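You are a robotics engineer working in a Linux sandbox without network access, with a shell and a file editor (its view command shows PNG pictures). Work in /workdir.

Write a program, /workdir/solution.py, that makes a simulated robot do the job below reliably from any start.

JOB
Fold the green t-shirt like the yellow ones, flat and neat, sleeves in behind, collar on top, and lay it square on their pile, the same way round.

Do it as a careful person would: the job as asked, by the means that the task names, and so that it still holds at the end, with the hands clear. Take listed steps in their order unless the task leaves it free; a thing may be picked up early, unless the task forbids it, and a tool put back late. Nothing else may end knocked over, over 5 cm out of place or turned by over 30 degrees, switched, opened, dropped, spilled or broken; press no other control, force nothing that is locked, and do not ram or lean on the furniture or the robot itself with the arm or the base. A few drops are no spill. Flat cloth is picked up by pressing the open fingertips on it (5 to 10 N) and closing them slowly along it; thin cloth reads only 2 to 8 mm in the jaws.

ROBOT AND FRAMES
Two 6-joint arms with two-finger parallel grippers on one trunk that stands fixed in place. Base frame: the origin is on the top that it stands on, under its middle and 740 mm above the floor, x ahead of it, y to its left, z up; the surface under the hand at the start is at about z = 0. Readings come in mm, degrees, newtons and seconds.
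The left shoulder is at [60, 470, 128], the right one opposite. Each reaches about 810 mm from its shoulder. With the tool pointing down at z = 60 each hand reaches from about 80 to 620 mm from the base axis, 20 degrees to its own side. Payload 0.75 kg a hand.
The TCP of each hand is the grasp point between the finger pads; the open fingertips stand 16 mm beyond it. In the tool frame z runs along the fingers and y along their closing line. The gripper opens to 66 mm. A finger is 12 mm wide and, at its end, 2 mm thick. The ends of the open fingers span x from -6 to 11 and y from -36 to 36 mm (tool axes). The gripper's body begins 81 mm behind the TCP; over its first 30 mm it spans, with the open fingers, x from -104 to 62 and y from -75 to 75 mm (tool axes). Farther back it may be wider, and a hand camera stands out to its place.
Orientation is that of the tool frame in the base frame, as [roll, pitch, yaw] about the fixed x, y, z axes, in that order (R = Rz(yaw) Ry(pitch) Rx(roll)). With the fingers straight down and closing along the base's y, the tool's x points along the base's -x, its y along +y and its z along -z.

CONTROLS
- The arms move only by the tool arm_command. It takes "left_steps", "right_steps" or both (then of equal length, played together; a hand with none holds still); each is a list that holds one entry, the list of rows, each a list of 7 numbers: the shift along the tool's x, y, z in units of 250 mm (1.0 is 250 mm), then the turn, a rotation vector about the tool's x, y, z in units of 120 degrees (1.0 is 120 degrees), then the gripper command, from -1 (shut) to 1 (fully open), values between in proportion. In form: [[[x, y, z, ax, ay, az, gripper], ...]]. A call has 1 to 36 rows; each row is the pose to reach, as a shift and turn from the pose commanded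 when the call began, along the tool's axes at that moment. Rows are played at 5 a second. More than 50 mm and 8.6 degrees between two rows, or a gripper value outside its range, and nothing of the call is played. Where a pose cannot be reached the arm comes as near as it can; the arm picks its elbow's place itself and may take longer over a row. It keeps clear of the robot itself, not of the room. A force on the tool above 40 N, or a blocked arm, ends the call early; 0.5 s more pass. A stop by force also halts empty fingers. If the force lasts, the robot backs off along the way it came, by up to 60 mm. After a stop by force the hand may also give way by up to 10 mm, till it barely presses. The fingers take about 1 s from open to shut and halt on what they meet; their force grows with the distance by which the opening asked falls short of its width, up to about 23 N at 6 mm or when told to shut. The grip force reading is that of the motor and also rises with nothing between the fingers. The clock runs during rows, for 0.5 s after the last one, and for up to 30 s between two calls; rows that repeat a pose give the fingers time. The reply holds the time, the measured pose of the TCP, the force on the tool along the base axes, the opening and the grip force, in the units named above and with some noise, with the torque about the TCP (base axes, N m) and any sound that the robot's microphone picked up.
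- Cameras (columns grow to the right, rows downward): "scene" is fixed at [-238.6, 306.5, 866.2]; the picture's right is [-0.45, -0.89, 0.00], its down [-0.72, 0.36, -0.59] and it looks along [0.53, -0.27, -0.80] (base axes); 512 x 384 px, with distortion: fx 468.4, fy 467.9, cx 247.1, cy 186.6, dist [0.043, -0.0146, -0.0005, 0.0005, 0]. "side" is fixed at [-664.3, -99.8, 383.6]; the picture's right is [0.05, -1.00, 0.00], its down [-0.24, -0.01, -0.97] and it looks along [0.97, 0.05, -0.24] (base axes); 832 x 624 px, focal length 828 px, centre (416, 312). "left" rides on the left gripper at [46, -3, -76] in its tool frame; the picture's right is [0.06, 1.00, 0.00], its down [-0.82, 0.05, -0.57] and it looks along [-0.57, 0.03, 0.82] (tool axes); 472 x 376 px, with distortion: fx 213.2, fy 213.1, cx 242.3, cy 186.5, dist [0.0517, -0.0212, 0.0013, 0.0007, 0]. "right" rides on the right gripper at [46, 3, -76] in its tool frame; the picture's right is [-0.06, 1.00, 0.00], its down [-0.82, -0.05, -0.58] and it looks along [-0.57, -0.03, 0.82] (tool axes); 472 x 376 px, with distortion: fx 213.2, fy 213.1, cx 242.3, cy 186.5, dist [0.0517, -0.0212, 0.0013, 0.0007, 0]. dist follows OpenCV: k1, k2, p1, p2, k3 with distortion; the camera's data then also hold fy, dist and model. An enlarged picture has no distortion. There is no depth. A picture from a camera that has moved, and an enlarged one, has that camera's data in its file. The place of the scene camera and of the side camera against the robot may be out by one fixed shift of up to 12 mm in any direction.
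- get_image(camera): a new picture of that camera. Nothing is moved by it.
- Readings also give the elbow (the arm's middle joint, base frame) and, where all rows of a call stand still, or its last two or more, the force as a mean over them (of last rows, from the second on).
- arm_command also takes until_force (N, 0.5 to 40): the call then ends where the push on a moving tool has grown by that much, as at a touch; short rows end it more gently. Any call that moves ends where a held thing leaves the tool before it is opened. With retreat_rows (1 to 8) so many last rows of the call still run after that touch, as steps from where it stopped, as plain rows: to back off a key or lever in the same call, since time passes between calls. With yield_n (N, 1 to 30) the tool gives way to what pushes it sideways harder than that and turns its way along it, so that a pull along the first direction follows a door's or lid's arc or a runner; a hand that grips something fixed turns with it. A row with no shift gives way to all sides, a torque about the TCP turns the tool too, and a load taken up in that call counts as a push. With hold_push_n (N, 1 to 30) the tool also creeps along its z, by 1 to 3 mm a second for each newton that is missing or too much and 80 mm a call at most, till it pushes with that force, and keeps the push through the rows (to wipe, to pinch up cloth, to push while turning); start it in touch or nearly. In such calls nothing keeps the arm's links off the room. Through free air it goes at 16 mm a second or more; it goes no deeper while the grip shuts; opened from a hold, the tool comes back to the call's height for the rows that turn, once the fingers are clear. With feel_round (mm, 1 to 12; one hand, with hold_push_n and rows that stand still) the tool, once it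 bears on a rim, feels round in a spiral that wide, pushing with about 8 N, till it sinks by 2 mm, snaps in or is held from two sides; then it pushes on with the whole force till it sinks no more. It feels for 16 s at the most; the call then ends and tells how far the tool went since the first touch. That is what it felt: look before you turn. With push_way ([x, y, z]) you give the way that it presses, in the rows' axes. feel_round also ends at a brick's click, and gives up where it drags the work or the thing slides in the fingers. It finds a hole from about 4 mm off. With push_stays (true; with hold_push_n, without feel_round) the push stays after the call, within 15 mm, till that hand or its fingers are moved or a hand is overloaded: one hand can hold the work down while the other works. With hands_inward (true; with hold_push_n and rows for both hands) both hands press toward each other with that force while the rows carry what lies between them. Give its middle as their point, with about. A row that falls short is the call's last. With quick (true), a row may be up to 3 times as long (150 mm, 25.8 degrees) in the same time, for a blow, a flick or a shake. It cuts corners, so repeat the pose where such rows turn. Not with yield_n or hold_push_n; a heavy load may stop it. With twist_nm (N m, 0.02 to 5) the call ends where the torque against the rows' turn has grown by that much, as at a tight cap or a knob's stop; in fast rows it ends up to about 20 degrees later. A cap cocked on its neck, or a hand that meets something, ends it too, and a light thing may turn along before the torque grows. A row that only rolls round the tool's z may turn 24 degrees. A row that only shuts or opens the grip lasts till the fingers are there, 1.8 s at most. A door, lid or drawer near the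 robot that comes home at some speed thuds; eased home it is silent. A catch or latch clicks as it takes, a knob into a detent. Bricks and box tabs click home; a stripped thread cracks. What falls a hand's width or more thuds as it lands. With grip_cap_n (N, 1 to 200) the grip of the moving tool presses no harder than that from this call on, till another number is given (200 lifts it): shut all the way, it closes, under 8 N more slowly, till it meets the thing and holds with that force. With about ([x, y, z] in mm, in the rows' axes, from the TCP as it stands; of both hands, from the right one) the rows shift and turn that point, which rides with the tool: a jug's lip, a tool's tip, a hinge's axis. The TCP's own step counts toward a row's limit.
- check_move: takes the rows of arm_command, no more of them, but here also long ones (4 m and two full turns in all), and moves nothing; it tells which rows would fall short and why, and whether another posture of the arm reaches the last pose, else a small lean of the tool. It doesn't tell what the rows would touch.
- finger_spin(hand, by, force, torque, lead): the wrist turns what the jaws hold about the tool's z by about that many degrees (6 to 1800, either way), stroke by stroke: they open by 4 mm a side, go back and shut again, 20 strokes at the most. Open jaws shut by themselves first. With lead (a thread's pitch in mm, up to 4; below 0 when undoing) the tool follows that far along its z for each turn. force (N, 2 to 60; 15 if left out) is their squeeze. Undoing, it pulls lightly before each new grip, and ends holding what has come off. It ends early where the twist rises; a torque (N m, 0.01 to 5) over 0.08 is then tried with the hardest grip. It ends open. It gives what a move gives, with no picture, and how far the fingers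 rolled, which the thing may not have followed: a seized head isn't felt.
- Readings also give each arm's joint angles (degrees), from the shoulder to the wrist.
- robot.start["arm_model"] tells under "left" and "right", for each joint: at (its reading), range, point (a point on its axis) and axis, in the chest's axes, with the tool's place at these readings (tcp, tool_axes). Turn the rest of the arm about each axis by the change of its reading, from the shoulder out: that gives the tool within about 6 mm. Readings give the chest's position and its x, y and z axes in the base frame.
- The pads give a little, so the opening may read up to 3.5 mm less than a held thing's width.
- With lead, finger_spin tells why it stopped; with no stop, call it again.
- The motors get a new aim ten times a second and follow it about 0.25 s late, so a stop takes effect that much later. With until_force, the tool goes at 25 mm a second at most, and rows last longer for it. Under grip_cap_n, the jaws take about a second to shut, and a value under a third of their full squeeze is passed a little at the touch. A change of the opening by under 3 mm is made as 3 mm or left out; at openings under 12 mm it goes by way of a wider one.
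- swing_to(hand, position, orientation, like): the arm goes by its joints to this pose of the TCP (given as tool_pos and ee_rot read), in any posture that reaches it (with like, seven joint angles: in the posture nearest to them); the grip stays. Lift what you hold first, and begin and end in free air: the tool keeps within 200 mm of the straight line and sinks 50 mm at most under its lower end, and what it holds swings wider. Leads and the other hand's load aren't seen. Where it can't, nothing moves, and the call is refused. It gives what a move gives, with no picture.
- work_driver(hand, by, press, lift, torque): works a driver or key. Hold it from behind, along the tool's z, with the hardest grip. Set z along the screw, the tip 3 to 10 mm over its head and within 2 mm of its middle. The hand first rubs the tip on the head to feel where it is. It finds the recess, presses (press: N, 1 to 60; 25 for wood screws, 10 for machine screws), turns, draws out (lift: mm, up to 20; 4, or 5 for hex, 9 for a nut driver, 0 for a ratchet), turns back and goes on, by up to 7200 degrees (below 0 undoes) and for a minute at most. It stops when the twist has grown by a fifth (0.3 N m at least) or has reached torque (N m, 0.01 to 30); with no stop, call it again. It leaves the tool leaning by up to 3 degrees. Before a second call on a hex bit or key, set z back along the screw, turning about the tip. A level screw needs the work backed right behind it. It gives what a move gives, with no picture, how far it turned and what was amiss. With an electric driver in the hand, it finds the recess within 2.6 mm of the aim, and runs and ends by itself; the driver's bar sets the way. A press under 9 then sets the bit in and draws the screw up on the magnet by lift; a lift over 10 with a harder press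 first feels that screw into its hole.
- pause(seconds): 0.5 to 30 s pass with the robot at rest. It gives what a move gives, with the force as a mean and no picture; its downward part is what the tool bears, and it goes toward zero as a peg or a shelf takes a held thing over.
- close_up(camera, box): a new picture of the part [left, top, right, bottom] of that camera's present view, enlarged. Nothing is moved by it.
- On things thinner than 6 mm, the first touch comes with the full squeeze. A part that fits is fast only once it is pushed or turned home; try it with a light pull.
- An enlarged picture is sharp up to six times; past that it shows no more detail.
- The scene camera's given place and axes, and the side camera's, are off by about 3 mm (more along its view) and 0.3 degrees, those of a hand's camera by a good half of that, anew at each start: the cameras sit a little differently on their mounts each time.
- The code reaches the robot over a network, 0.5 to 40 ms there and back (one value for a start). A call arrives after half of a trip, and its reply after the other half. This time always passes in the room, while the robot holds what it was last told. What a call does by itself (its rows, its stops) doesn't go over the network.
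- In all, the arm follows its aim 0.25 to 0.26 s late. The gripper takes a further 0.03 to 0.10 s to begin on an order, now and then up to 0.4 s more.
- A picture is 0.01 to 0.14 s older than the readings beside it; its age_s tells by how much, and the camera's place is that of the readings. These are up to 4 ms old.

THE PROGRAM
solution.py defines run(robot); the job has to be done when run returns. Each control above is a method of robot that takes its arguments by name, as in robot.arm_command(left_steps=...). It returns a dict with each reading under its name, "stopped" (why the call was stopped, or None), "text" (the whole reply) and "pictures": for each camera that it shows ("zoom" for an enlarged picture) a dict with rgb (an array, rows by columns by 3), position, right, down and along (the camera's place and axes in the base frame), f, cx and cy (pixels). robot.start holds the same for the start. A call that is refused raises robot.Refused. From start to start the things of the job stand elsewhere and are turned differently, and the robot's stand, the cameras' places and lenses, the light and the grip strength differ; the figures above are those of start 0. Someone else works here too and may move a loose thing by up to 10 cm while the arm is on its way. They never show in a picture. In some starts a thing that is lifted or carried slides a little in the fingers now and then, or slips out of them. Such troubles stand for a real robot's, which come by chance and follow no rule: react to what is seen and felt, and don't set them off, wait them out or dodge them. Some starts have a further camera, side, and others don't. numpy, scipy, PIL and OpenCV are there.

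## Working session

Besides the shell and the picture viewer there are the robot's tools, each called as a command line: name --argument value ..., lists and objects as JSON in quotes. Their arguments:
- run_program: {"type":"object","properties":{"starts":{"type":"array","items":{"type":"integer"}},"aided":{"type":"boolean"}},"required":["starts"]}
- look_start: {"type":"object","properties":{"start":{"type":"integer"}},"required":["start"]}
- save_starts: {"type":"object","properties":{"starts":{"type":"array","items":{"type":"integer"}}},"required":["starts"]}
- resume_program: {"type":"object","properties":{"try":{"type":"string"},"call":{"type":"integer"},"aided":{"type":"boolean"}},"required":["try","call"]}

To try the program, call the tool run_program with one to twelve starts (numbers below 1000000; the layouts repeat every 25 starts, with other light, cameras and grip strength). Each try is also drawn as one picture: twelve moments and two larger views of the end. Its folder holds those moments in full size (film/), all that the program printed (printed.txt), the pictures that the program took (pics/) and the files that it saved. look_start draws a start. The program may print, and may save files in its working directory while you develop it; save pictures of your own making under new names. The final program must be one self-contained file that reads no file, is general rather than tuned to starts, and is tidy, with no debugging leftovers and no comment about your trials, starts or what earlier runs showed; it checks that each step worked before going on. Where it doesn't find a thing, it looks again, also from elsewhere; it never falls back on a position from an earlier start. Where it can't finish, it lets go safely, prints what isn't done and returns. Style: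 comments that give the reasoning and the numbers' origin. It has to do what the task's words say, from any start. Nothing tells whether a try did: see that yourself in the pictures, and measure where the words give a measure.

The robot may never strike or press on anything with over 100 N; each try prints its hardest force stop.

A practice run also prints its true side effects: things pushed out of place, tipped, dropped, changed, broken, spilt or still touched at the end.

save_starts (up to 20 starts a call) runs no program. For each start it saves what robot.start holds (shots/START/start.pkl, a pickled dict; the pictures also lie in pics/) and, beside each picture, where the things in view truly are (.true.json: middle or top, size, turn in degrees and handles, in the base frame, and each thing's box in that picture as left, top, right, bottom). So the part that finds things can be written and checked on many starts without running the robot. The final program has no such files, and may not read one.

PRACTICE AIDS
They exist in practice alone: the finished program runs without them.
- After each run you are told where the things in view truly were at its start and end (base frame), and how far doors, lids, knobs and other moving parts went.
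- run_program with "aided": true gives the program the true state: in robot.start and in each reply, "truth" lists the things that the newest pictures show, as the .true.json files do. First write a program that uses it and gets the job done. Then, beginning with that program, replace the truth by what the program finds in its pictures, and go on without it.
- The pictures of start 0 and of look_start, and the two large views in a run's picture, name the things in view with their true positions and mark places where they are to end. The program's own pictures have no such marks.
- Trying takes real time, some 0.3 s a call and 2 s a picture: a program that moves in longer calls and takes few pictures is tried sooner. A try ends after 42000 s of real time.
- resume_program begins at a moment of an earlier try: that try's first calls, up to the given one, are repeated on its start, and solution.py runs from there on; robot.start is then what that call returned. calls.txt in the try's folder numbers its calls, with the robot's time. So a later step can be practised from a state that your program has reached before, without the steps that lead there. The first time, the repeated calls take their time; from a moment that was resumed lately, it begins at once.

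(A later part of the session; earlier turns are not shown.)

```bash
cd /workdir && cat src/d_view.py src/e_see.py src/f_room.py
```

```text
# ------------------------------------------------------------------- cameras
class View:
    """One picture and the place of its camera."""

    def __init__(self, camera, picture, reading):
        self.camera, self.rgb = camera, picture['rgb']
        self.focal = np.array([picture['f'], picture.get('fy') or picture['f']], float)
        self.centre = np.array([picture['cx'], picture['cy']], float)
        self.dist = np.array(np.zeros(5) if picture.get('dist') is None else picture['dist'], float)
        self.given = (np.array(picture['position'], float),
                      np.array([picture[k] for k in ('right', 'down', 'along')], float).T)
        self.pos, self.axes = self.given
        self.clear = np.ones(self.rgb.shape[:2], np.uint8)
        if camera in HANDS:
            self.joints = joint_angles(camera, reading)
            tcp, tool = forward(camera, self.joints)
            self.mount = tool.T @ (self.pos - tcp), tool.T @ self.axes
            self.hide_fingers(reading[camera + '_gripper_width'])

    def hide_fingers(self, opening):
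        """Blank the hand's own fingers: two wedges from the fingertips to the picture's rim."""
        rows, cols = self.clear.shape
        offset, axes = self.mount
        for side in (-1, 1):
            tip = (np.array([0, side * (opening / 2 - 7), 16]) - offset) @ axes
            u, v = tip[:2] / tip[2] * self.focal + self.centre - (0, 26)
            inner = u + side * 0.3 * (rows - v) * (opening > 15)
            wedge = [(u, v), (u + side * cols, v + 10), (u + side * cols, rows), (inner, rows)]
            cv2.fillPoly(self.clear, [np.int32(wedge)], 0)

    def correct(self, error):
        """Place the camera by its error: turn (3), shift (3) and the arm's joint offsets (6)."""
        pos, axes = self.given
        if self.camera in HANDS:
            tcp, tool = forward(self.camera, self.joints + error[6:])
            pos, axes = tcp + tool @ self.mount[0], tool @ self.mount[1]
        self.pos = pos + axes @ error[3:6]
        self.axes = axes @ turned(np.eye(3), error[:3])

    def pixels(self, points):
        """Where points show in the picture; far outside it for those that are not in view."""
        p = ((points - self.pos) @ self.axes).astype(np.float32)
        depth = np.maximum(p[..., 2], 1)
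        x, y = p[..., 0] / depth, p[..., 1] / depth
        r2 = np.minimum(x * x + y * y, 9)
        k1, k2, p1, p2, k3 = self.dist.astype(np.float32)
        gain = 1 + r2 * (k1 + r2 * (k2 + r2 * k3))
        uv = np.stack([x * gain + 2 * p1 * x * y + p2 * (r2 + 2 * x * x),
                       y * gain + 2 * p2 * x * y + p1 * (r2 + 2 * y * y)], -1)
        uv = (uv * self.focal + self.centre).astype(np.float32)
        uv[(p[..., 2] < 1) | (r2 > 2.6)] = -1000    # beyond the corners the lens model folds back
        return uv

    def rays(self, uv):
        """Unit rays through pixels, in the camera's own axes."""
        matrix = np.array([[self.focal[0], 0, self.centre[0]],
                           [0, self.focal[1], self.centre[1]], [0, 0, 1]])
        xy = cv2.undistortPoints(np.float64(uv).reshape(-1, 1, 2), matrix, self.dist).reshape(-1, 2)
        ray = np.c_[xy, np.ones(len(xy))]
        return ray / norm(ray)[:, None]

    def sample(self, points):
        """The colours at a grid of points, and which of these points are in the clear picture."""
        uv = self.pixels(points)
        rgb = cv2.remap(self.rgb, uv, None, cv2.INTER_LINEAR, borderMode=cv2.BORDER_REPLICATE)
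        return rgb.astype(np.float32), cv2.remap(self.clear, uv, None, cv2.INTER_NEAREST) > 0


def plane(xs, ys, zs):
    """A grid of points; one of the three coordinates is a single number."""
    return np.stack(np.meshgrid(xs, ys, zs, indexing='ij'), -1).squeeze().astype(np.float32)


def landmarks(view, grid):
    """SIFT features of a view that is first flattened on a plane, so that all views look alike."""
    rgb, seen = view.sample(grid)
    seen = cv2.erode(np.uint8(seen & (rgb.max(-1) > 40)), np.ones((7, 7), np.uint8))
    # Blue shows wood grain and mortar best; the logarithm evens out the cameras' brightness.
    grey = np.uint8(np.clip(70 * np.log(rgb @ np.float32([.15, .3, .75]) + 10) - 140, 0, 255))
    keys, looks = cv2.SIFT_create(600, contrastThreshold=0.008).detectAndCompute(grey, seen)
    if len(keys) < 3:
        return None
    spots = np.float32([k.pt for k in keys])[:, None]
    points = cv2.remap(grid, spots, None, cv2.INTER_LINEAR)[:, 0]
    return points, view.rays(view.pixels(points)), looks


def matches(views, grid, gate):
    """Pairs of like features at most gate apart on the plane: view, view, ray, ray in each row."""
    marks = [(i, m) for i, m in enumerate(landmarks(v, grid) for v in views) if m]
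    found = [np.zeros((0, 8))]
    for n, (i, (points_i, rays_i, looks_i)) in enumerate(marks):
        for j, (points_j, rays_j, looks_j) in marks[:n]:
            unlike = (looks_i ** 2).sum(1)[:, None] + (looks_j ** 2).sum(1) - 2 * looks_i @ looks_j.T
            apart = (points_i ** 2).sum(1)[:, None] + (points_j ** 2).sum(1) - 2 * points_i @ points_j.T
            unlike[apart > gate ** 2] = 1e6
            best = unlike.argmin(1)
            first, second = np.partition(unlike, 1, axis=1)[:, :2].T
            # Lowe's ratio test (0.7, squared), and each must be the other's best match.
            ok = (first < 0.5 * second) & (first < 220 ** 2)
            ok &= unlike.argmin(0)[best] == np.arange(len(best))
            found.append(np.c_[np.tile((i, j), (ok.sum(), 1)), rays_i[ok], rays_j[best[ok]]])
    return np.vstack(found)


def calibrate(views, wall):
    """Find each camera's error (see View.correct) by making all views agree with each other.

    The hands' cameras are turned by degrees against their readings, which is centimetres on the
    table. A constant offset in each joint explains that, and it tells where the fingers truly are.
    """
    cameras = sorted({v.camera for v in views})
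    # Spreads to be expected: mounts as the robot's data give them, joints as far as they are off.
    hand = [.2] * 3 + [1.5] * 3 + [1.2, .7, .7, 3, 3, 4]
    fixed = [.25] * 3 + [5.] * 3
    spreads = [hand if c in HANDS else fixed for c in cameras]
    cuts, spread = np.cumsum([len(s) for s in spreads]), np.r_[np.concatenate(spreads), 30.]

    def apply(x):
        errors = dict(zip(cameras, np.split(x, cuts)))
        for view in views:
            view.correct(errors[view.camera])
        return errors

    def misfit(x, pairs, on_wall):
        """How far, as an angle in hand-camera pixels, the two rays of each pair miss each other."""
        apply(x)
        pos, axes = np.array([v.pos for v in views]), np.array([v.axes for v in views])
        i, j = pairs[:, :2].astype(int).T
        a = np.einsum('nij,nj->ni', axes[i], pairs[:, 2:5])
        b = np.einsum('nij,nj->ni', axes[j], pairs[:, 5:8])
        base = pos[j] - pos[i]
        skew = (base * np.cross(a, b)).sum(1) / np.sqrt(
            (np.cross(base, a) ** 2 + np.cross(base, b) ** 2).sum(1) + 1)
        # Features on the wall must also meet in its plane; those on the table may be at any height.
        far_a = (wall + x[-1] - pos[i, 0]) / np.maximum(a[:, 0], .05)
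        far_b = (wall + x[-1] - pos[j, 0]) / np.maximum(b[:, 0], .05)
        gap = (a * far_a[:, None] - b * far_b[:, None] - base)[:, 1:]
        gap *= (2 * np.clip(np.minimum(a[:, 0], b[:, 0]), .3, 1) / (far_a + far_b))[:, None]
        return 213 * np.where(on_wall[:, None], gap, np.c_[skew, 0 * skew])

    x = np.zeros(len(spread))
    # A second round on the corrected views needs only a narrow gate, which keeps like bricks apart.
    for gate, scales in ((110, (20, 20, 10, 10, 5, 5, 3, 3, 2, 2)), (25, (3, 2, 1.5, 1.5, 1, 1))):
        apply(x)
        across = np.arange(-800, 800, 2.5)
        behind = matches(views, plane(wall + x[-1], across, np.arange(0, 600, 2.5)), gate)
        below = matches(views, plane(np.arange(-200, wall, 2.5), across, 10), gate + 15)
        pairs = np.vstack([behind, below])
        on_wall = np.arange(len(pairs)) < len(behind)
        for scale in scales:    # Gauss-Newton; false matches lose weight as the scale narrows
            miss = misfit(x, pairs, on_wall)
            slope = np.stack([(misfit(x + step, pairs, on_wall) - miss).ravel() / 1e-3
                              for step in 1e-3 * np.eye(len(x))], 1)
            weight = np.repeat((1 + (norm(miss) / scale) ** 2) ** -2, 2) / max(scale, 1.5) ** 2
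            x -= np.linalg.solve(slope.T @ (slope * weight[:, None]) + np.diag(spread ** -2),
                                 slope.T @ (weight * miss.ravel()) + x / spread ** 2)
    agreeing = int((norm(misfit(x, pairs, on_wall)) < 1).sum())
    return apply(x), agreeing


# -------------------------------------------------------------------- seeing
CELL = 2.5    # mm; about what a hand camera resolves from 450 mm up
MAP_X, MAP_Y = np.arange(-160, 800, CELL), np.arange(-560, 660, CELL)


def cells(points):
    """Row and column of plane points in a map of the table."""
    return (np.asarray(points, float) - (MAP_X[0], MAP_Y[0])) / CELL


def spots(mask):
    """The plane points of the set cells of a map."""
    return np.argwhere(mask) * CELL + (MAP_X[0], MAP_Y[0])


def outline_of(mask):
    return spots(mask & ~ndimage.binary_erosion(mask))


def lookup(table_map, points):
    return ndimage.map_coordinates(table_map, np.moveaxis(cells(points), -1, 0), order=1, mode='nearest')


def filled(polygon):
    mask = np.zeros((len(MAP_X), len(MAP_Y)), np.uint8)
    cv2.fillPoly(mask, [np.int32(np.round(16 * cells(polygon)[:, ::-1]))], 1, shift=4)
    return mask > 0


def signed_distance(mask):
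    """mm to the outline of a mask, below zero inside it."""
    outside, inside = (cv2.distanceTransform(np.uint8(m), cv2.DIST_L2, cv2.DIST_MASK_PRECISE)
                       for m in (~mask, mask))
    return CELL * np.where(mask, .5 - inside, outside - .5)


def largest(mask, thinnest=3, share=1.):
    """The largest patch of a mask and those with at least that share of its area.

    They come without holes and without parts thinner than so many cells.
    """
    mask = cv2.morphologyEx(np.uint8(mask), cv2.MORPH_OPEN, np.ones((thinnest, thinnest), np.uint8))
    outlines = cv2.findContours(mask, cv2.RETR_EXTERNAL, cv2.CHAIN_APPROX_SIMPLE)[0]
    areas = [cv2.contourArea(outline) for outline in outlines]
    kept = [outline for outline, area in zip(outlines, areas) if area >= share * max(areas)]
    return cv2.drawContours(np.zeros_like(mask), kept, -1, 1, -1) > 0


def tone(rgb):
    """Hue (0 red, 1 yellow), less its rise with brightness. It parts table, wall and yellow shirts."""
    return (rgb[..., 1] - rgb[..., 2]) / np.maximum(rgb[..., 0] - rgb[..., 2], 1) - 0.0016 * rgb[..., 0]


def saturation(rgb):
    return 1 - rgb.min(-1) / np.maximum(rgb.max(-1), 1)


def table_look(view):
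    """Tone, saturation and red of the table in a view: cast and exposure differ among pictures."""
    rgb, seen = view.sample(plane(np.arange(-50, 560, 10), np.arange(-400, 400, 10), 0))
    wood = rgb[seen & (saturation(rgb) > .3) & (rgb[..., 0] > np.maximum(rgb[..., 1], 100))]
    if len(wood) < 50:
        return None
    # The tone is taken below the median, since a part of these samples may lie on the yellow shirts.
    return np.percentile(tone(wood), 40), np.median(saturation(wood)), np.median(wood[:, 0])


def greenness(rgb, table=None):
    """+1 on the shirt, -1 off it: nothing else on the table is more green than both red and blue."""
    excess = (rgb[..., 1] - np.maximum(rgb[..., 0], rgb[..., 2] + 3)) / (rgb[..., 1] + 10)
    return np.clip(excess / 0.08, -1, 1)


def yellowness(rgb, table):
    """The yellow shirts' tone lies 0.13 to 0.2 above the table's; dark pixels have no sure tone."""
    score = np.clip((tone(rgb) - table[0] - 0.08) / 0.03, -1, 1)
    vivid = (saturation(rgb) > 0.65 * table[1]) & (rgb[..., 0] > np.maximum(rgb[..., 1], 110))
    return np.where(vivid, score, -1)


def drabness(rgb, table):
    """The basket has under 0.65 of the table's saturation or, in its own shadow, of its brightness."""
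    likeness = np.minimum(saturation(rgb) / table[1], rgb[..., 0] / table[2])
    return np.where(greenness(rgb) < 1, np.clip((.71 - likeness) / .06, -1, 1), -1)


def bareness(rgb, table):
    """The wall's tone lies 0.12 below the table's, and the wall is darker."""
    return np.clip((tone(rgb) + 0.0016 * (rgb[..., 0] - 200) - table[0] + 0.12) / 0.04, -1, 1)


def fuse(views, measure, height):
    """A map of a measure (-1 to 1) on the level plane at that height; 0 where nothing was seen."""
    grid = plane(MAP_X, MAP_Y, height)
    total, weights = np.zeros(grid.shape[:2], np.float32), 1e-5
    for view in views:
        table = table_look(view)
        if table is None and measure is not greenness:
            continue
        rgb, seen = view.sample(grid)
        score = measure(rgb, table)
        # The robot is black or dark grey: it hides the table rather than tells about it.
        bright = rgb.max(-1)
        robot = (bright < 30) | ((bright < 110) & (saturation(rgb) < .3)) | (rgb[..., 2] > rgb[..., 1])
        seen &= ~(robot & (score < .5))
        # Near and steep views count most: they are the sharpest and err least with height.
        ray = grid - np.float32(view.pos)
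        far2 = (ray * ray).sum(-1)
        weight = seen * (view.focal[0] ** 2 * ray[..., 2] ** 4 / far2 ** 3) ** 1.5
        total, weights = total + weight * score, weights + weight
    return np.float32(total / weights)


def far_edge(views):
    """x of the table's far edge, where the wall begins."""
    profile = fuse(views, bareness, 0)[:, abs(MAP_Y + 80) < 260].mean(1)
    return MAP_X[np.cumsum(profile * (MAP_X > 350)).argmax()]


def shading(view, grid):
    """Fine shading without the overall brightness, and where it is in view."""
    rgb, seen = view.sample(grid)
    light = np.log(rgb.sum(-1) + 20)
    return cv2.GaussianBlur(light, (0, 0), 1) - cv2.GaussianBlur(light, (0, 0), 4), seen


class Pile:
    """The top yellow shirt: middle, heading of its collar, length, width and the height of its top."""

    def __init__(self, views, known=None):
        self.top = known.top if known else 40.
        self.find_outline(views)
        if known:
            self.heading = known.heading + wrap(self.heading - known.heading, 180)
            return
        steep = [v for v in views if v.camera in HANDS
                 and norm(v.pos[:2] - self.middle) < 1.2 * (v.pos[2] - self.top)]
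        self.top = max(np.arange(15., 100, 2), key=lambda z: self.agreement(steep, z))
        self.find_outline(views)
        # The collar is the only marked shading on the shirt.
        marks, count = 0, 1e-3
        for texture, seen in (shading(view, self.grid(self.top)) for view in steep):
            seen = ndimage.binary_erosion(seen, iterations=6, border_value=1)
            marks, count = marks + (abs(texture) * seen).sum(1), count + seen.sum(1)
        ends = np.array_split(marks / count, 3) if steep else [np.zeros(1)] * 3
        if ends[0].mean() > ends[2].mean():
            self.heading = wrap(self.heading + 180)

    def find_outline(self, views):
        yellow = fuse(views, yellowness, self.top)
        core = largest(cv2.GaussianBlur(yellow, (0, 0), 1) > 0, 15)
        # The core is free of streaks of light grain; the collar's tips lie within 15 mm of it.
        points = spots(largest((yellow > 0) & (signed_distance(core) < 15)))
        if len(points) * CELL ** 2 < 100 ** 2:
            raise Setback('the yellow pile is not in view')
        _, size, turn = cv2.minAreaRect(np.float32(points))
        self.heading = wrap(turn + 90 * (size[1] > size[0]), 180)
        low, high = np.percentile(placed(points, 0, -self.heading), (.3, 99.7), axis=0)
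        self.middle = placed((low + high) / 2, 0, self.heading)
        self.length, self.width = high - low + CELL

    def grid(self, height):
        """Points on the shirt, 25 mm in from its edges."""
        half = np.array([self.length, self.width]) / 2 - 25
        grid = plane(np.arange(-half[0], half[0], 1.5), np.arange(-half[1], half[1], 1.5), height)
        grid[..., :2] = placed(grid[..., :2], self.middle, self.heading)
        return grid

    def agreement(self, views, height):
        """How well the views' shading coincides at that height; it is best at the true top."""
        layers = [np.clip(texture, -.05, .05) * seen
                  for texture, seen in (shading(v, self.grid(height)) for v in views)]
        return (sum(layers) ** 2 - sum(layer ** 2 for layer in layers)).sum() if layers else 0

    def outline(self, margin=0.):
        half = np.array([self.length, self.width]) / 2 + margin
        return placed(half * [(1, 1), (-1, 1), (-1, -1), (1, -1)], self.middle, self.heading)


# ------------------------------------------------------------------ the room
# Balls (x, y, z, radius in the tool frame) that hold fingers, rail, camera, bracket and wrist.
BALLS = np.array([(0, 0, -8, 24), (0, 22, -48, 24), (0, -22, -48, 24), (0, 48, -100, 30),
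                  (0, -48, -100, 30), (36, 0, -100, 32), (-40, 0, -100, 32), (-80, 0, -100, 28),
                  (0, 0, -150, 45), (0, 0, -200, 48)], float)
# The robot's mast leans back from a post at the origin. Radii and heights as the cameras show them.
MAST, MAST_SLOPE, POST, POST_TOP, BASKET_RIM = 28., .33, 48., 110., 72.
ARM_FOOT, TURRET, TURRET_TOP = 115., 65., 200.    # each arm stands on a plate and turns on a turret
# How far from its shoulder a hand gets: upright, to pinch, and leaning, to put cloth down.
REACH, LONG_REACH, NEAREST = 610., 700., 185.


def body(hand, q):
    """Middles and radii of the balls round a hand and its forearm at the joint angles q."""
    tcp, axes = forward(hand, q)
    wrist, along = tcp - HAND * axes[:, 2], (rot_z(q[0]) @ rot_y(q[1] + q[2]))[:, 2]
    forearm = wrist - np.outer((60, 120, 180, 240), along)
    return np.vstack([tcp + BALLS[:, :3] @ axes.T, forearm]), np.r_[BALLS[:, 3], [42] * 4]


def gap_between(one, other):
    return (norm(one[0][:, None] - other[0]) - one[1][:, None] - other[1]).min()


class Room:
    """What the shirt and the hands must keep clear of: wall, basket, pile and the robot's feet."""

    def __init__(self, views):
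        self.far, self.pile = far_edge(views), Pile(views)
        self.to_basket = np.full((len(MAP_X), len(MAP_Y)), 1000.)
        self.update(views)

    def update(self, views):
        """Find the basket in these views, and map the free part of the table anew."""
        # At the rim's height, the foot of the wall shows up to 40 mm before the table's edge.
        ahead = ((MAP_X > 200) & (MAP_X < self.far - 45))[:, None] & (abs(MAP_Y) < 530)
        basket = largest((fuse(views, drabness, BASKET_RIM) > 0) & ahead, 35)
        if basket.any():
            self.to_basket = signed_distance(basket)
        table = plane(MAP_X, MAP_Y, 0)[..., :2]
        self.to_pile = signed_distance(filled(self.pile.outline(4)))
        # Cloth rides up on the pile, but the basket turns it over. Behind the post the table may end.
        self.free = np.min([self.to_basket - 15, self.to_pile + 5, self.far - table[..., 0], table[..., 0] + POST,
                            norm(table) - POST] + [norm(table - SHOULDER[h][:2]) - ARM_FOOT for h in HANDS], 0)

    def ground(self, xy, doubt):
        """Height of what the cloth lies on at this point; within doubt of the pile's edge, the table."""
        return self.pile.top if lookup(self.to_pile, [xy])[0] < -doubt else 0.

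    def clearance(self, balls):
        """How far a body keeps off wall, basket and robot, and all but its fingers off pile and table."""
        middles, radii = balls
        xy, z = middles[:, :2], middles[:, 2]
        mast = np.hypot(xy[:, 0] + MAST_SLOPE * np.maximum(z - POST_TOP, 0), xy[:, 1]) - MAST
        solid = np.min([self.far + 12 - xy[:, 0], np.maximum(lookup(self.to_basket, xy), z - BASKET_RIM),
                        np.maximum(norm(xy) - POST, z - POST_TOP), mast]
                       + [np.maximum(norm(xy - SHOULDER[h][:2]) - TURRET, z - TURRET_TOP) for h in HANDS], 0)
        below = np.minimum(np.maximum(lookup(self.to_pile, xy), z - self.pile.top), z)
        return min((solid - radii).min(), (below - radii)[3:].min())

    def access(self, hand, xy, reach=REACH):
        """By how many mm points on the table lie within the part where this hand can work."""
        out = norm(xy - SHOULDER[hand][:2])
        return np.min([reach - out, out - NEAREST, self.far - 50 - xy[..., 0], norm(xy) - POST - 25,
                       lookup(self.to_basket, xy) - 50], 0)

    def place(self, outline, visits, headings, curtain=None):
        """Origin and heading that give an outline the most room, with its visits in reach.

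        A visit is a hand, a point in the outline's frame and that hand's reach there. The curtain
        (hand -> point) is where the cloth hangs down before it is laid, between mast and wall.
        """
        rim = along(np.vstack([outline, outline[:1]]), 30)
        cover = np.vstack([rim] + [rim.mean(0) + part * (rim[::2] - rim.mean(0)) for part in (.25, .6)])
        origins = plane(np.arange(90, self.far, 7.5), np.arange(-400, 400, 7.5), 0)[..., :2].reshape(-1, 2)
        options = []
        for turn in headings:
            margins = [lookup(self.free, origins[:, None] + placed(cover, 0, turn)).min(1)]
            # Cloth may brush a thing but a hand must get there: its margins count double.
            margins += [2 * self.access(hand, origins + placed(point, 0, turn), reach)
                        for hand, point, reach in visits]
            if curtain:
                hanging = origins[:, None] + placed(along(list(curtain.values()), 30), 0, turn)
                margins.append(np.maximum(hanging[..., 0], abs(hanging[..., 1])).min(1) - POST)
                for hand, point in curtain.items():
                    top = origins + placed(point, 0, turn)
                    out = norm(top - SHOULDER[hand][:2])
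                    margins += [2 * (LONG_REACH - out), 2 * (out - 120), 2 * (self.far - 25 - top[:, 0])]
            score = -special.logsumexp(-np.array(margins) / 10, axis=0)    # a soft minimum
            options.append((score.max(), turn, score.argmax()))
        _, turn, best = max(options)
        return Lie(origins[best].astype(float), turn)
```

```bash
cd /workdir && cat src/g_skills.py src/h_shirt.py
```

```text
# -------------------------------------------------------------------- skills
# Fingertips (x, y, z), yaw and lean of the right hand; the left one mirrors it. The tour shows
# wall and table from varied wrist angles, for the calibration. From the first lookout a hand sees
# the table under it and, between its fingers, the middle; from the second it sees the middle whole.
TOUR = [(380, -170, 190, 45, 0), (330, -130, 160, 75, 20), (190, -210, 280, 140, 0),
        (190, -220, 290, 65, 0), (350, -300, 290, -5, 0), (340, -230, 300, 40, 0)]
LOOKOUTS = [(380, -300, 330, 90, 0), (380, -240, 350, 90, 22)]
# The leans to choose from for a hand that holds cloth; x is away from its shoulder.
LEANS = np.array([(0, 0)] + [size * unit(way) for size in range(15, 110, 15)
                             for way in range(0, 360, 30) if size <= 60 or unit(way)[0] > .4])
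CLOTH = 4.       # thickness of the shirt lying flat, back and front together
PRESS = 5.       # at 400 mm from its shoulder an arm gives 1.5 N a mm, so this presses with about 8 N
JAWS = 30.       # opening for a pinch: it takes in a corner and little else
ROOMY = 25.      # a gap that leaves room for the arms' lag and for the cameras' error


def mirrored(hand, x, y, z, yaw, lean):
    return Pose((x, -y * SIDE[hand], z), -yaw * SIDE[hand], lean * unit(-yaw * SIDE[hand]))


def green_mask(views, height=CLOTH):
    """The map of the shirt. A hand that hides a part of it may cut it into patches, a hand's width apart."""
    mask = largest(fuse(views, greenness, height) > 0, share=.1)
    demand(mask.sum() * CELL ** 2 > 50 ** 2, 'the green shirt is not in view')
    return mask & (signed_distance(largest(mask)) < 250)


def crowding(gap):
    """The cost of a gap: nothing where it is roomy, steeply more as it closes."""
    return (np.maximum(ROOMY - gap, 0) / 8) ** 2 + 10 * np.maximum(3 - gap, 0)


class Skills:
    """Looking, pinching, carrying and letting go."""

    def __init__(self, robot):
        self.robot, self.arms, self.errors = robot, Arms(robot), {}
        self.room, self.views, self.starts = None, [], 0

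    def pictures(self, *cameras):
        views = []
        for camera in cameras:
            picture = self.robot.get_image(camera=camera)['pictures'][camera]
            views.append(View(camera, picture, self.arms.reading))
            if camera in self.errors:
                views[-1].correct(self.errors[camera])
        return views

    def enlarged(self, view, points):
        """An enlarged picture of these points, by a camera that still is where it took that view."""
        uv = view.pixels(points)
        box = np.r_[uv.min(0), uv.max(0)]
        if (box < 0).any() or (box[2:] > view.rgb.shape[1::-1]).any():
            return []
        picture = self.robot.close_up(camera=view.camera, box=[int(edge) for edge in box])['pictures']['zoom']
        zoom = View(view.camera, picture, self.arms.reading)
        zoom.correct(self.errors[view.camera])
        return [zoom]

    def go(self, poses):
        """Take empty hands to poses: straight, or by a detour, or one after the other.

        The still row at the end lets the arms settle, for a picture is older than its readings.
        """
        now = {h: self.arms.pose[h] for h in poses}
        up = {h: p.moved(z=max(120 - p.tip[2], 0)) for h, p in now.items()}
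        ahead = {h: p.but(tip=np.maximum(p.tip, (240, -np.inf, 200))) for h, p in now.items()}
        back = {h: p.moved(-110 * unit(azimuth(h, p.tip))) for h, p in up.items()}
        routes = [[up, poses], [up, ahead, poses], [back, poses]]
        routes += [[{h: via[h]} for h in order for via in (detour, poses)]
                   for detour in (up, ahead, back) for order in itertools.permutations(poses)]
        for route in routes:
            with contextlib.suppress(Blocked):
                return self.arms.move(*route, poses)
        raise Blocked('a hand finds no free way')

    def view_from(self, poses):
        self.go(poses)
        return self.pictures(*poses)

    def get_bearings(self):
        """Calibrate the hands and their cameras, and find wall, basket and pile."""
        views = []
        for stop in TOUR + LOOKOUTS:
            views += self.view_from({h: mirrored(h, *stop) for h in HANDS})
        views += self.pictures('scene')
        # The wall stands about a finger's width behind the table's edge.
        errors, agreeing = calibrate(views, far_edge(views) + 15)
        if agreeing < 100:
            raise Setback('the cameras do not agree with each other')
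        self.errors = errors
        self.arms.offsets = {h: errors[h][6:] for h in HANDS}
        self.room = self.arms.room = Room(views)
        self.views = views

    def free_hands(self):
        return [h for h in HANDS if self.arms.pose[h].opening > 0]

    def rest(self, *hands):
        home = {h: mirrored(h, *LOOKOUTS[0]) for h in hands}
        self.go({h: p for h, p in home.items() if norm(p.tip - self.arms.pose[h].tip) > 1})

    def survey(self):
        """Look at the table with the free hands."""
        hands = self.free_hands()
        self.rest(*hands)
        self.views = self.pictures('scene', *hands)
        self.views += self.view_from({h: mirrored(h, *LOOKOUTS[1]) for h in hands})

    def look_at(self, hand, xy, distance=330.):
        """A picture that has this point amid its clear band, as steep as the arm can make it."""
        yaw = azimuth(hand, xy)
        for lean in range(0, 60, 5):
            # The camera is 92 mm behind the fingertips and 46 mm beside them; the band
            # above the fingers has its middle 10 degrees ahead of the tool's axis.
            camera = at(xy, 0) - distance * tool_axes(yaw, (lean + 10) * unit(yaw))[:, 2]
            pose = Pose(camera + tool_axes(yaw, lean * unit(yaw)) @ (-46, 0, 92), yaw, lean * unit(yaw))
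            if self.arms.joints_for(hand, pose, 0) is not None:
                with contextlib.suppress(Blocked):
                    return self.view_from({hand: pose})
        return []

    def postures(self, hand, tip, yaw, opening, tilt):
        """Poses in which to pinch at tip, as (cost, pose, body), best first.

        The jaws should close across yaw. Leaning about their closing line keeps both tips on the
        cloth and adds reach; turning off yaw does too, and both make room for the other hand.
        With a tilt, the fingers point so far toward the other hand, and the outer one is lower.
        """
        found, straight = [], azimuth(hand, tip)
        for turn, lean, less in itertools.product(range(-180, 180, 15), range(-30, 60, 10), {0, tilt / 3, tilt / 1.5}):
            off, twist = wrap(turn, 180), wrap(yaw + turn - straight)
            if abs(twist) > 150 or abs(off) > (15 if tilt else 60):
                continue
            inward = (tilt - less) * unit(yaw + off - 90 * SIDE[hand])
            pose = Pose(tip, straight + twist, lean * unit(straight + twist) + inward, opening)
            joints = [self.arms.joints_for(hand, pose.moved(z=z), 0) for z in (20, -10)]
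            if all(q is not None for q in joints):
                balls = body(hand, joints[1] + self.arms.offsets[hand])
                cost = (off / 20) ** 2 + (lean / 25) ** 2 + (twist / 100) ** 2 + (less / 8) ** 2
                found.append((cost + crowding(self.room.clearance(balls) + 10), pose, balls))
        if not found:
            raise Blocked(f'the {hand} hand cannot reach {np.round(tip)}')
        return sorted(found, key=lambda option: option[0])[:30]

    def aim(self, finders, jaws, height, tilt, doubt):
        """The best poses for the finders' points that keep the two hands clear of each other."""
        mask = green_mask(self.views, height)
        found = {h: find(mask) for h, find in finders.items()}
        options = [self.postures(h, at(found[h][0], self.room.ground(found[h][0], doubt)), found[h][1], jaws, tilt)
                   if h in found else [(0, None, self.arms.body(h))] for h in HANDS]
        pair = min(itertools.product(*options),
                   key=lambda p: p[0][0] + p[1][0] + crowding(gap_between(p[0][2], p[1][2])))
        return {h: option[1] for h, option in zip(HANDS, pair) if h in found}

    def pinch(self, finders, jaws=JAWS, height=CLOTH, tilt=0.):
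        """Pinch the cloth. A finder (one for each hand) gives a point and a yaw from the shirt's map."""
        for harder, doubt in ((1, 0), (1.5, 15), (2, 15)):
            # A last look from close by sharpens the aim, and shows if the shirt was moved meanwhile.
            planned = self.aim(finders, jaws, height, tilt, doubt)
            self.views += self.view_from({h: p.moved(-1.8 * p.lean, 130, opening=OPEN)
                                          for h, p in planned.items()})
            self.nip(self.aim(finders, jaws, height, tilt, doubt), PRESS * harder, max(16, height + 8))
            finders = {h: find for h, find in finders.items() if not self.arms.holds(h)}
            if not finders:
                return
            self.release(*finders)
            self.survey()
        raise Setback('the cloth could not be pinched')

    def nip(self, poses, press, hover):
        """Press the open fingertips on the cloth, shut them along it and lift it a little."""
        arms = self.arms
        # Of tilted jaws, one tip is lower than their middle by this much, until they shut.
        dips = {h: p.opening / 2 * abs(tool_axes(p.yaw, p.lean)[2, 1]) for h, p in poses.items()}
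        poses = {h: p.moved(z=dips[h]) for h, p in poses.items()}
        arms.move({h: p.moved(z=55) for h, p in poses.items()},
                  {'step': 20, **{h: p.moved(z=hover) for h, p in poses.items()}})
        # Friction holds each hand some millimetres off its aim, and will do so again on the way down.
        lags = {h: np.clip(arms.tip(h) - arms.pose[h].tip, (-8, -8, -2), (8, 8, 14)) for h in poses}
        poses = {h: p.but(tip=p.tip - lags[h]) for h, p in poses.items()}
        arms.move({'step': 9, **poses})
        # A longer arm is softer; a short one already presses enough where it has touched.
        give = {h: np.interp(norm((p.tip - SHOULDER[h])[:2]), (250, 400, 800), (0, 1, 2)) for h, p in poses.items()}
        poses = {h: p.but(tip=at(p.tip, arms.tip(h)[2] - lags[h][2] - press * give[h])) for h, p in poses.items()}
        shut = {h: p.moved(z=-max(dips[h] - CLOTH - 2, 0), opening=0) for h, p in poses.items()}
        legs = [poses, {'step': 2, **shut}, shut]
        for _ in range(3):
            try:
                return arms.move(*legs, {'step': 15, **{h: p.moved(z=40) for h, p in shut.items()}})
            except Setback as stop:
                if 'passed its limit' in str(stop):    # go on from where that hand has eased off to
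                    shut.update({h: p.but(tip=arms.tip(h) - (0, 0, 2)) for h, p in shut.items() if h in str(stop)})
                    legs = [shut, shut]
                elif 'left the tool' in str(stop):    # so it seems when a pleat gives way between the jaws
                    legs = [shut] * (len(legs) > 1)
                else:
                    raise

    def leanings(self, hand, pose):
        """The leans with which a hand reaches a pose: the poses, their costs and their bodies."""
        found = []
        for lean in placed(LEANS, 0, azimuth(hand, pose.tip)):
            q = self.arms.joints_for(hand, pose.but(lean=lean), 0)
            if q is not None:
                balls = body(hand, q + self.arms.offsets[hand])
                cost = (norm(lean) / 35) ** 2 + (q[3] / 70) ** 2 + crowding(self.room.clearance(balls))
                found.append((pose.but(lean=lean), cost, balls))
        if not found:
            raise Blocked(f'the {hand} hand cannot reach {pose.tip.round()}')
        return list(zip(*found))

    def path_through(self, stations):
        """Poses at most 150 mm apart through the stations. The jaws turn as the cloth does."""
        def facing(tips):
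            return heading(tips[L] - tips[R]) if len(tips) == 2 else azimuth(*next(iter(tips.items())))

        path = [{h: self.arms.pose[h] for h in stations[0]}]
        for station in stations:
            start = {h: p.tip for h, p in path[-1].items()}
            count = 1 + int(max(norm(station[h] - start[h]) for h in start) / 150)
            for part in np.arange(1, count + 1) / count:
                tips = {h: start[h] + part * (station[h] - start[h]) for h in start}
                turn = wrap(facing(tips) - facing({h: p.tip for h, p in path[-1].items()}))
                # The wrist rolls 175 degrees either way; leaning may use up the last 35 of them.
                path.append({h: p.but(tip=tips[h], yaw=np.clip(p.yaw + turn, azimuth(h, tips[h]) - 140,
                                                               azimuth(h, tips[h]) + 140))
                             for h, p in path[-1].items()})
        return path[1:]

    def guide(self, *stations, step=40.):
        """Take the held cloth through stations (hand -> fingertips), and check that it is still held.

        Each hand in turn gets the cheapest smooth run of leans that keeps it clear of the other.
        """
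        hands, path = list(stations[0]), self.path_through(stations)
        options = {h: [self.leanings(h, poses[h]) for poses in path] for h in hands}
        bodies = {h: [None if h in hands else self.arms.body(h)] * len(path) for h in HANDS}
        for hand in hands + hands[:-1]:
            total, leans, came_from = np.zeros(1), [self.arms.pose[hand].lean], []
            for (poses, costs, balls), other in zip(options[hand], bodies[OTHER[hand]]):
                before, leans = leans, np.array([p.lean for p in poses])
                steps = total + (norm(leans[:, None] - before) / 22) ** 2
                came_from.append(steps.argmin(1))
                total = steps.min(1) + costs + [crowding(gap_between(b, other)) if other else 0 for b in balls]
            best = total.argmin()
            for n in reversed(range(len(path))):
                path[n][hand], _, bodies[hand][n] = (column[best] for column in options[hand][n])
                best = came_from[n][best]
        self.arms.move(*path, step=step)
        for hand in hands:
            if not self.arms.holds(hand):
                raise Setback(f'the {hand} hand has lost the cloth')

    def carry(self, aims):
        """Take both hands up to the aims, rising first so that the cloth is not dragged over things.

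        They turn about their middle, and keep the cloth as taut all the way as it is to be there.
        """
        now, stations = {h: self.arms.pose[h].tip for h in HANDS}, []
        middles = np.array([(tips[L] + tips[R])[:2] / 2 for tips in (now, aims)])
        spans = np.array([(tips[L] - tips[R])[:2] for tips in (now, aims)])
        turn = wrap(heading(spans[1]) - heading(spans[0]))
        for part, rise in ((.1, .35), (.35, .75), (.7, .95), (1, 1)):
            middle = middles[0] + part * (middles[1] - middles[0])
            z = {h: now[h][2] + rise * (aims[h] - now[h])[2] for h in HANDS}
            half = unit(heading(spans[0]) + part * turn) * np.sqrt(norm(spans[1]) ** 2 - (z[L] - z[R]) ** 2) / 2
            stations.append({h: at(middle + SIDE[h] * half, z[h]) for h in HANDS})
        self.guide(*stations, step=45)

    def release(self, *hands):
        """Make up for the way that friction has cost, open, and rise slowly so that the cloth drops off."""
        arms = self.arms
        lags = {h: np.clip(arms.pose[h].tip - arms.tip(h), -8, 8)[:2] for h in hands}
        if len(hands) == 2:    # what the taut cloth holds them back by is no lag
            across = unit(heading(arms.pose[L].tip - arms.pose[R].tip))
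            lags = {h: lags[h] - across * (across @ (lags[h] - lags[OTHER[h]])) / 2 for h in hands}
        there = {h: arms.pose[h].moved(lags[h]) for h in hands}
        opened = {h: p.but(opening=max(JAWS, p.opening)) for h, p in there.items()}
        arms.move(there, opened, {'step': 20, **{h: p.moved(-.5 * p.lean, 40) for h, p in opened.items()}})


# ----------------------------------------------------------------- the shirt
# Its own frame: a runs from the hem to the collar, b to the left of that. The left half of its
# outline was measured on the shirt lying flat.
HEM, ARMPIT, CUFF, SLEEVE = np.array([(0., 156.), (250., 156.), (238., 197.), (312., 247.)])
SEAM, COLLAR_TIP, NAPE = np.array([(380., 152.), (423., 52.), (411., 20.)])
MIRROR = np.array([1, -1])
INSET = 14.    # an edge or corner is pinched this far in
# Stretches of the outline by which the shirt is recognised. Each has the cloth on its right.
HEM_RIM = np.array([(120, -HEM[1]), HEM * MIRROR, HEM, (120, HEM[1])])
NECK_RIM = np.array([(400, 105), COLLAR_TIP, NAPE, NAPE * MIRROR, COLLAR_TIP * MIRROR, (400, -105)])
SLEEVE_RIM = np.vstack([CUFF, SLEEVE, SEAM, NECK_RIM[1:-1]])
FITS = 4.8    # mm; a rim that is there is missed by less on average, the best other place by more
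PLAIN = .2    # see neckline(): the front's seam scores 0.3 and more, the back 0.17 at most


def other_side(rim):
    return rim[::-1] * MIRROR


def below_shoulder(b):
    """The point to pinch on the shoulder line, so far from the shirt's middle."""
    return np.array([np.interp(b, (COLLAR_TIP[1], SEAM[1]), (COLLAR_TIP[0], SEAM[0])) - INSET - 1, b])


HEM_HOLD, SHOULDER_HOLD = HEM + (INSET, -INSET), below_shoulder(142)


def probes(rim):
    """Points 5 mm outside and inside of a rim, and their signed distances from the cloth's edge."""
    points = along(rim)
    ahead = np.diff(np.vstack([points, rim[-1]]), axis=0)
    outward = placed(ahead / norm(ahead)[:, None], 0, 90)
    return np.vstack([points + 5 * outward, points - 5 * outward]), np.repeat((5, -5), len(points))


class Match(Lie):
    """The lie, near a given one, that puts a rim on the mask's outline; miss is its mean miss in mm."""

    def __init__(self, mask, rim, near):
        distance, (points, expected) = signed_distance(mask), probes(rim)
        middle = points.mean(0)

        def misses(x):
            return lookup(distance, placed(points - middle, x[:2], x[2] / 2)) - expected

        x = np.r_[near.world(middle), near.turn * 2]    # a degree moves the rim by about 2 mm
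        for scale in (15, 3):
            x = optimize.least_squares(misses, x, loss='cauchy', f_scale=scale, diff_step=1e-3).x
        super().__init__(placed(-middle, x[:2], x[2] / 2), wrap(x[2] / 2))
        self.rim, self.miss = rim, np.minimum(abs(misses(x)), 20).mean()

    def finder(self, point, yaw=0.):
        """A finder for this point of the shirt's own frame; it keeps the point INSET inside the edge."""
        def find(mask):
            now = Match(mask, self.rim, self)
            if now.miss > max(self.miss, FITS) + 2:
                raise Setback('the shirt no longer lies as it did')
            line = spots(abs(signed_distance(mask) + INSET) < .6 * CELL)
            return line[norm(line - now.world(point)).argmin()], now.turn + yaw
        return find


def recognise(mask, rims, facing):
    """The best match of one of these rims with the collar roughly toward facing, or None if none fits."""
    distance, outline, options = signed_distance(mask), outline_of(mask), []
    for rim in rims:
        (points, expected), anchor = probes(rim), rim[len(rim) // 2]
        for turn in facing + np.arange(-55, 56, 5):
            found = lookup(distance, outline[:, None] + placed(points[::3] - anchor, 0, turn))
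            miss = np.minimum(abs(found - expected[::3]), 20).mean(1)
            options.append((miss.min(), rim, Lie(outline[miss.argmin()] - placed(anchor, 0, turn), turn)))
    options.sort(key=lambda option: option[0])
    match = min((Match(mask, rim, lie) for _, rim, lie in options[:4]), key=lambda match: match.miss)
    return match if match.miss < FITS else None


def corner_toward(direction, near, radius, inset=INSET):
    """A finder for the cloth's outermost corner toward a heading, within radius of a point."""
    def find(mask):
        points, outline = spots(mask), outline_of(mask)
        close = outline[norm(outline - near) < radius]
        demand(len(close) > 7, 'a corner of the shirt is not where it should be')
        reach = close @ unit(direction)
        tip = close[(reach > reach.max() - CELL) & (norm(close - close[reach.argmax()]) < 12)].mean(0)
        outward = heading(tip - points[norm(points - tip) < 30].mean(0))
        return tip - inset * unit(outward), outward
    return find


def edges(mask, lie, stations):
    """The least and the greatest b of the cloth at each of these values of a."""
    across = np.arange(-300., 300)
    on = lookup(np.float32(mask), lie.world(plane(stations, across, 0)[..., :2])) > .5
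    return across[on.argmax(1)], across[::-1][on[:, ::-1].argmax(1)]


class Strip(Lie):
    """The shirt with its sides folded in, from its lower end (a = 0) to the collar's tips (a = length).

    stray is how far anything sticks out beyond its sides or its lower end.
    """

    def __init__(self, mask, turn):
        mask = largest(mask)
        points = spots(mask)
        super().__init__(points.mean(0), turn + wrap(cv2.minAreaRect(np.float32(points))[2] - turn, 90))
        across = np.arange(-65., 66, 5)
        for _ in range(2):
            lower, upper = edges(mask, Lie(self.origin, self.turn - 90), across)
            stations = np.arange(np.median(lower) + 15, upper.max() - 40, 5)    # short of the round corners
            right, left = edges(mask, self, stations)
            # One regression for the slant of both sides and of the lower end.
            run = np.r_[np.tile(stations - stations.mean(), 2), across]
            slope = run @ np.r_[right, left, lower] / (run @ run)
            self.origin = self.world((stations.mean(), np.median(right + left) / 2))
            self.turn += np.degrees(np.arctan(slope))
        self.origin = self.world((np.median(lower) - stations.mean(), 0))
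        self.length, self.width = upper.max() - np.median(lower), np.median(left - right)
        a, b = self.own(points).T
        self.stray = max(abs(b).max() - self.width / 2, -a.min())

    def finder(self, a, side, inset, yaw):
        """A finder for a point by the left (side 1) or the right edge. The strip follows what it sees."""
        def find(mask):
            now = Strip(mask, self.turn)
            if abs(now.length - self.length) < 20:
                self.origin, self.turn = now.origin, now.turn
            edge = np.median(edges(mask, self, a + np.arange(-30, 11, 10))[side > 0])
            return self.world((a, edge - side * inset)), self.turn + yaw
        return find


def neckline(view, lie, height):
    """How plainly the front's neckline shows in an enlarged view, and how far left of lie's axis it is.

    Its seam is a thin dark U, 45 to 70 mm deep; the back has only a shallow band. U-shaped arcs of
    all such sizes are tried, and the darkest is compared with an average one.
    """
    grid = plane(np.arange(320., 440, .5), np.arange(-100., 100, .5), height)
    grid[..., :2] = lie.world(grid[..., :2])
    rgb, seen = view.sample(grid)
    light = cv2.GaussianBlur(np.log(rgb[..., 1] + 10), (0, 0), 1.2)
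    dark = cv2.morphologyEx(light, cv2.MORPH_BLACKHAT, cv2.getStructuringElement(cv2.MORPH_ELLIPSE, (15, 15)))
    dark = cv2.dilate(dark * seen, np.ones((5, 5), np.uint8))
    across = np.sin(np.linspace(-1.1, 1.1, 25))
    low, middle, half, power = (values.reshape(-1, 1) for values in np.meshgrid(
        np.arange(350, 382, 2), np.arange(-36, 37, 2), np.arange(38, 56, 3), (2, 2.6, 3.4)))
    a, b = low + 55 * abs(across) ** power, middle + half * across
    darkness = np.median(dark[np.int32(2 * (a - 320)), np.int32(2 * (b + 100))], axis=1)
    return darkness.max() - np.median(darkness), middle[darkness.argmax(), 0]
```

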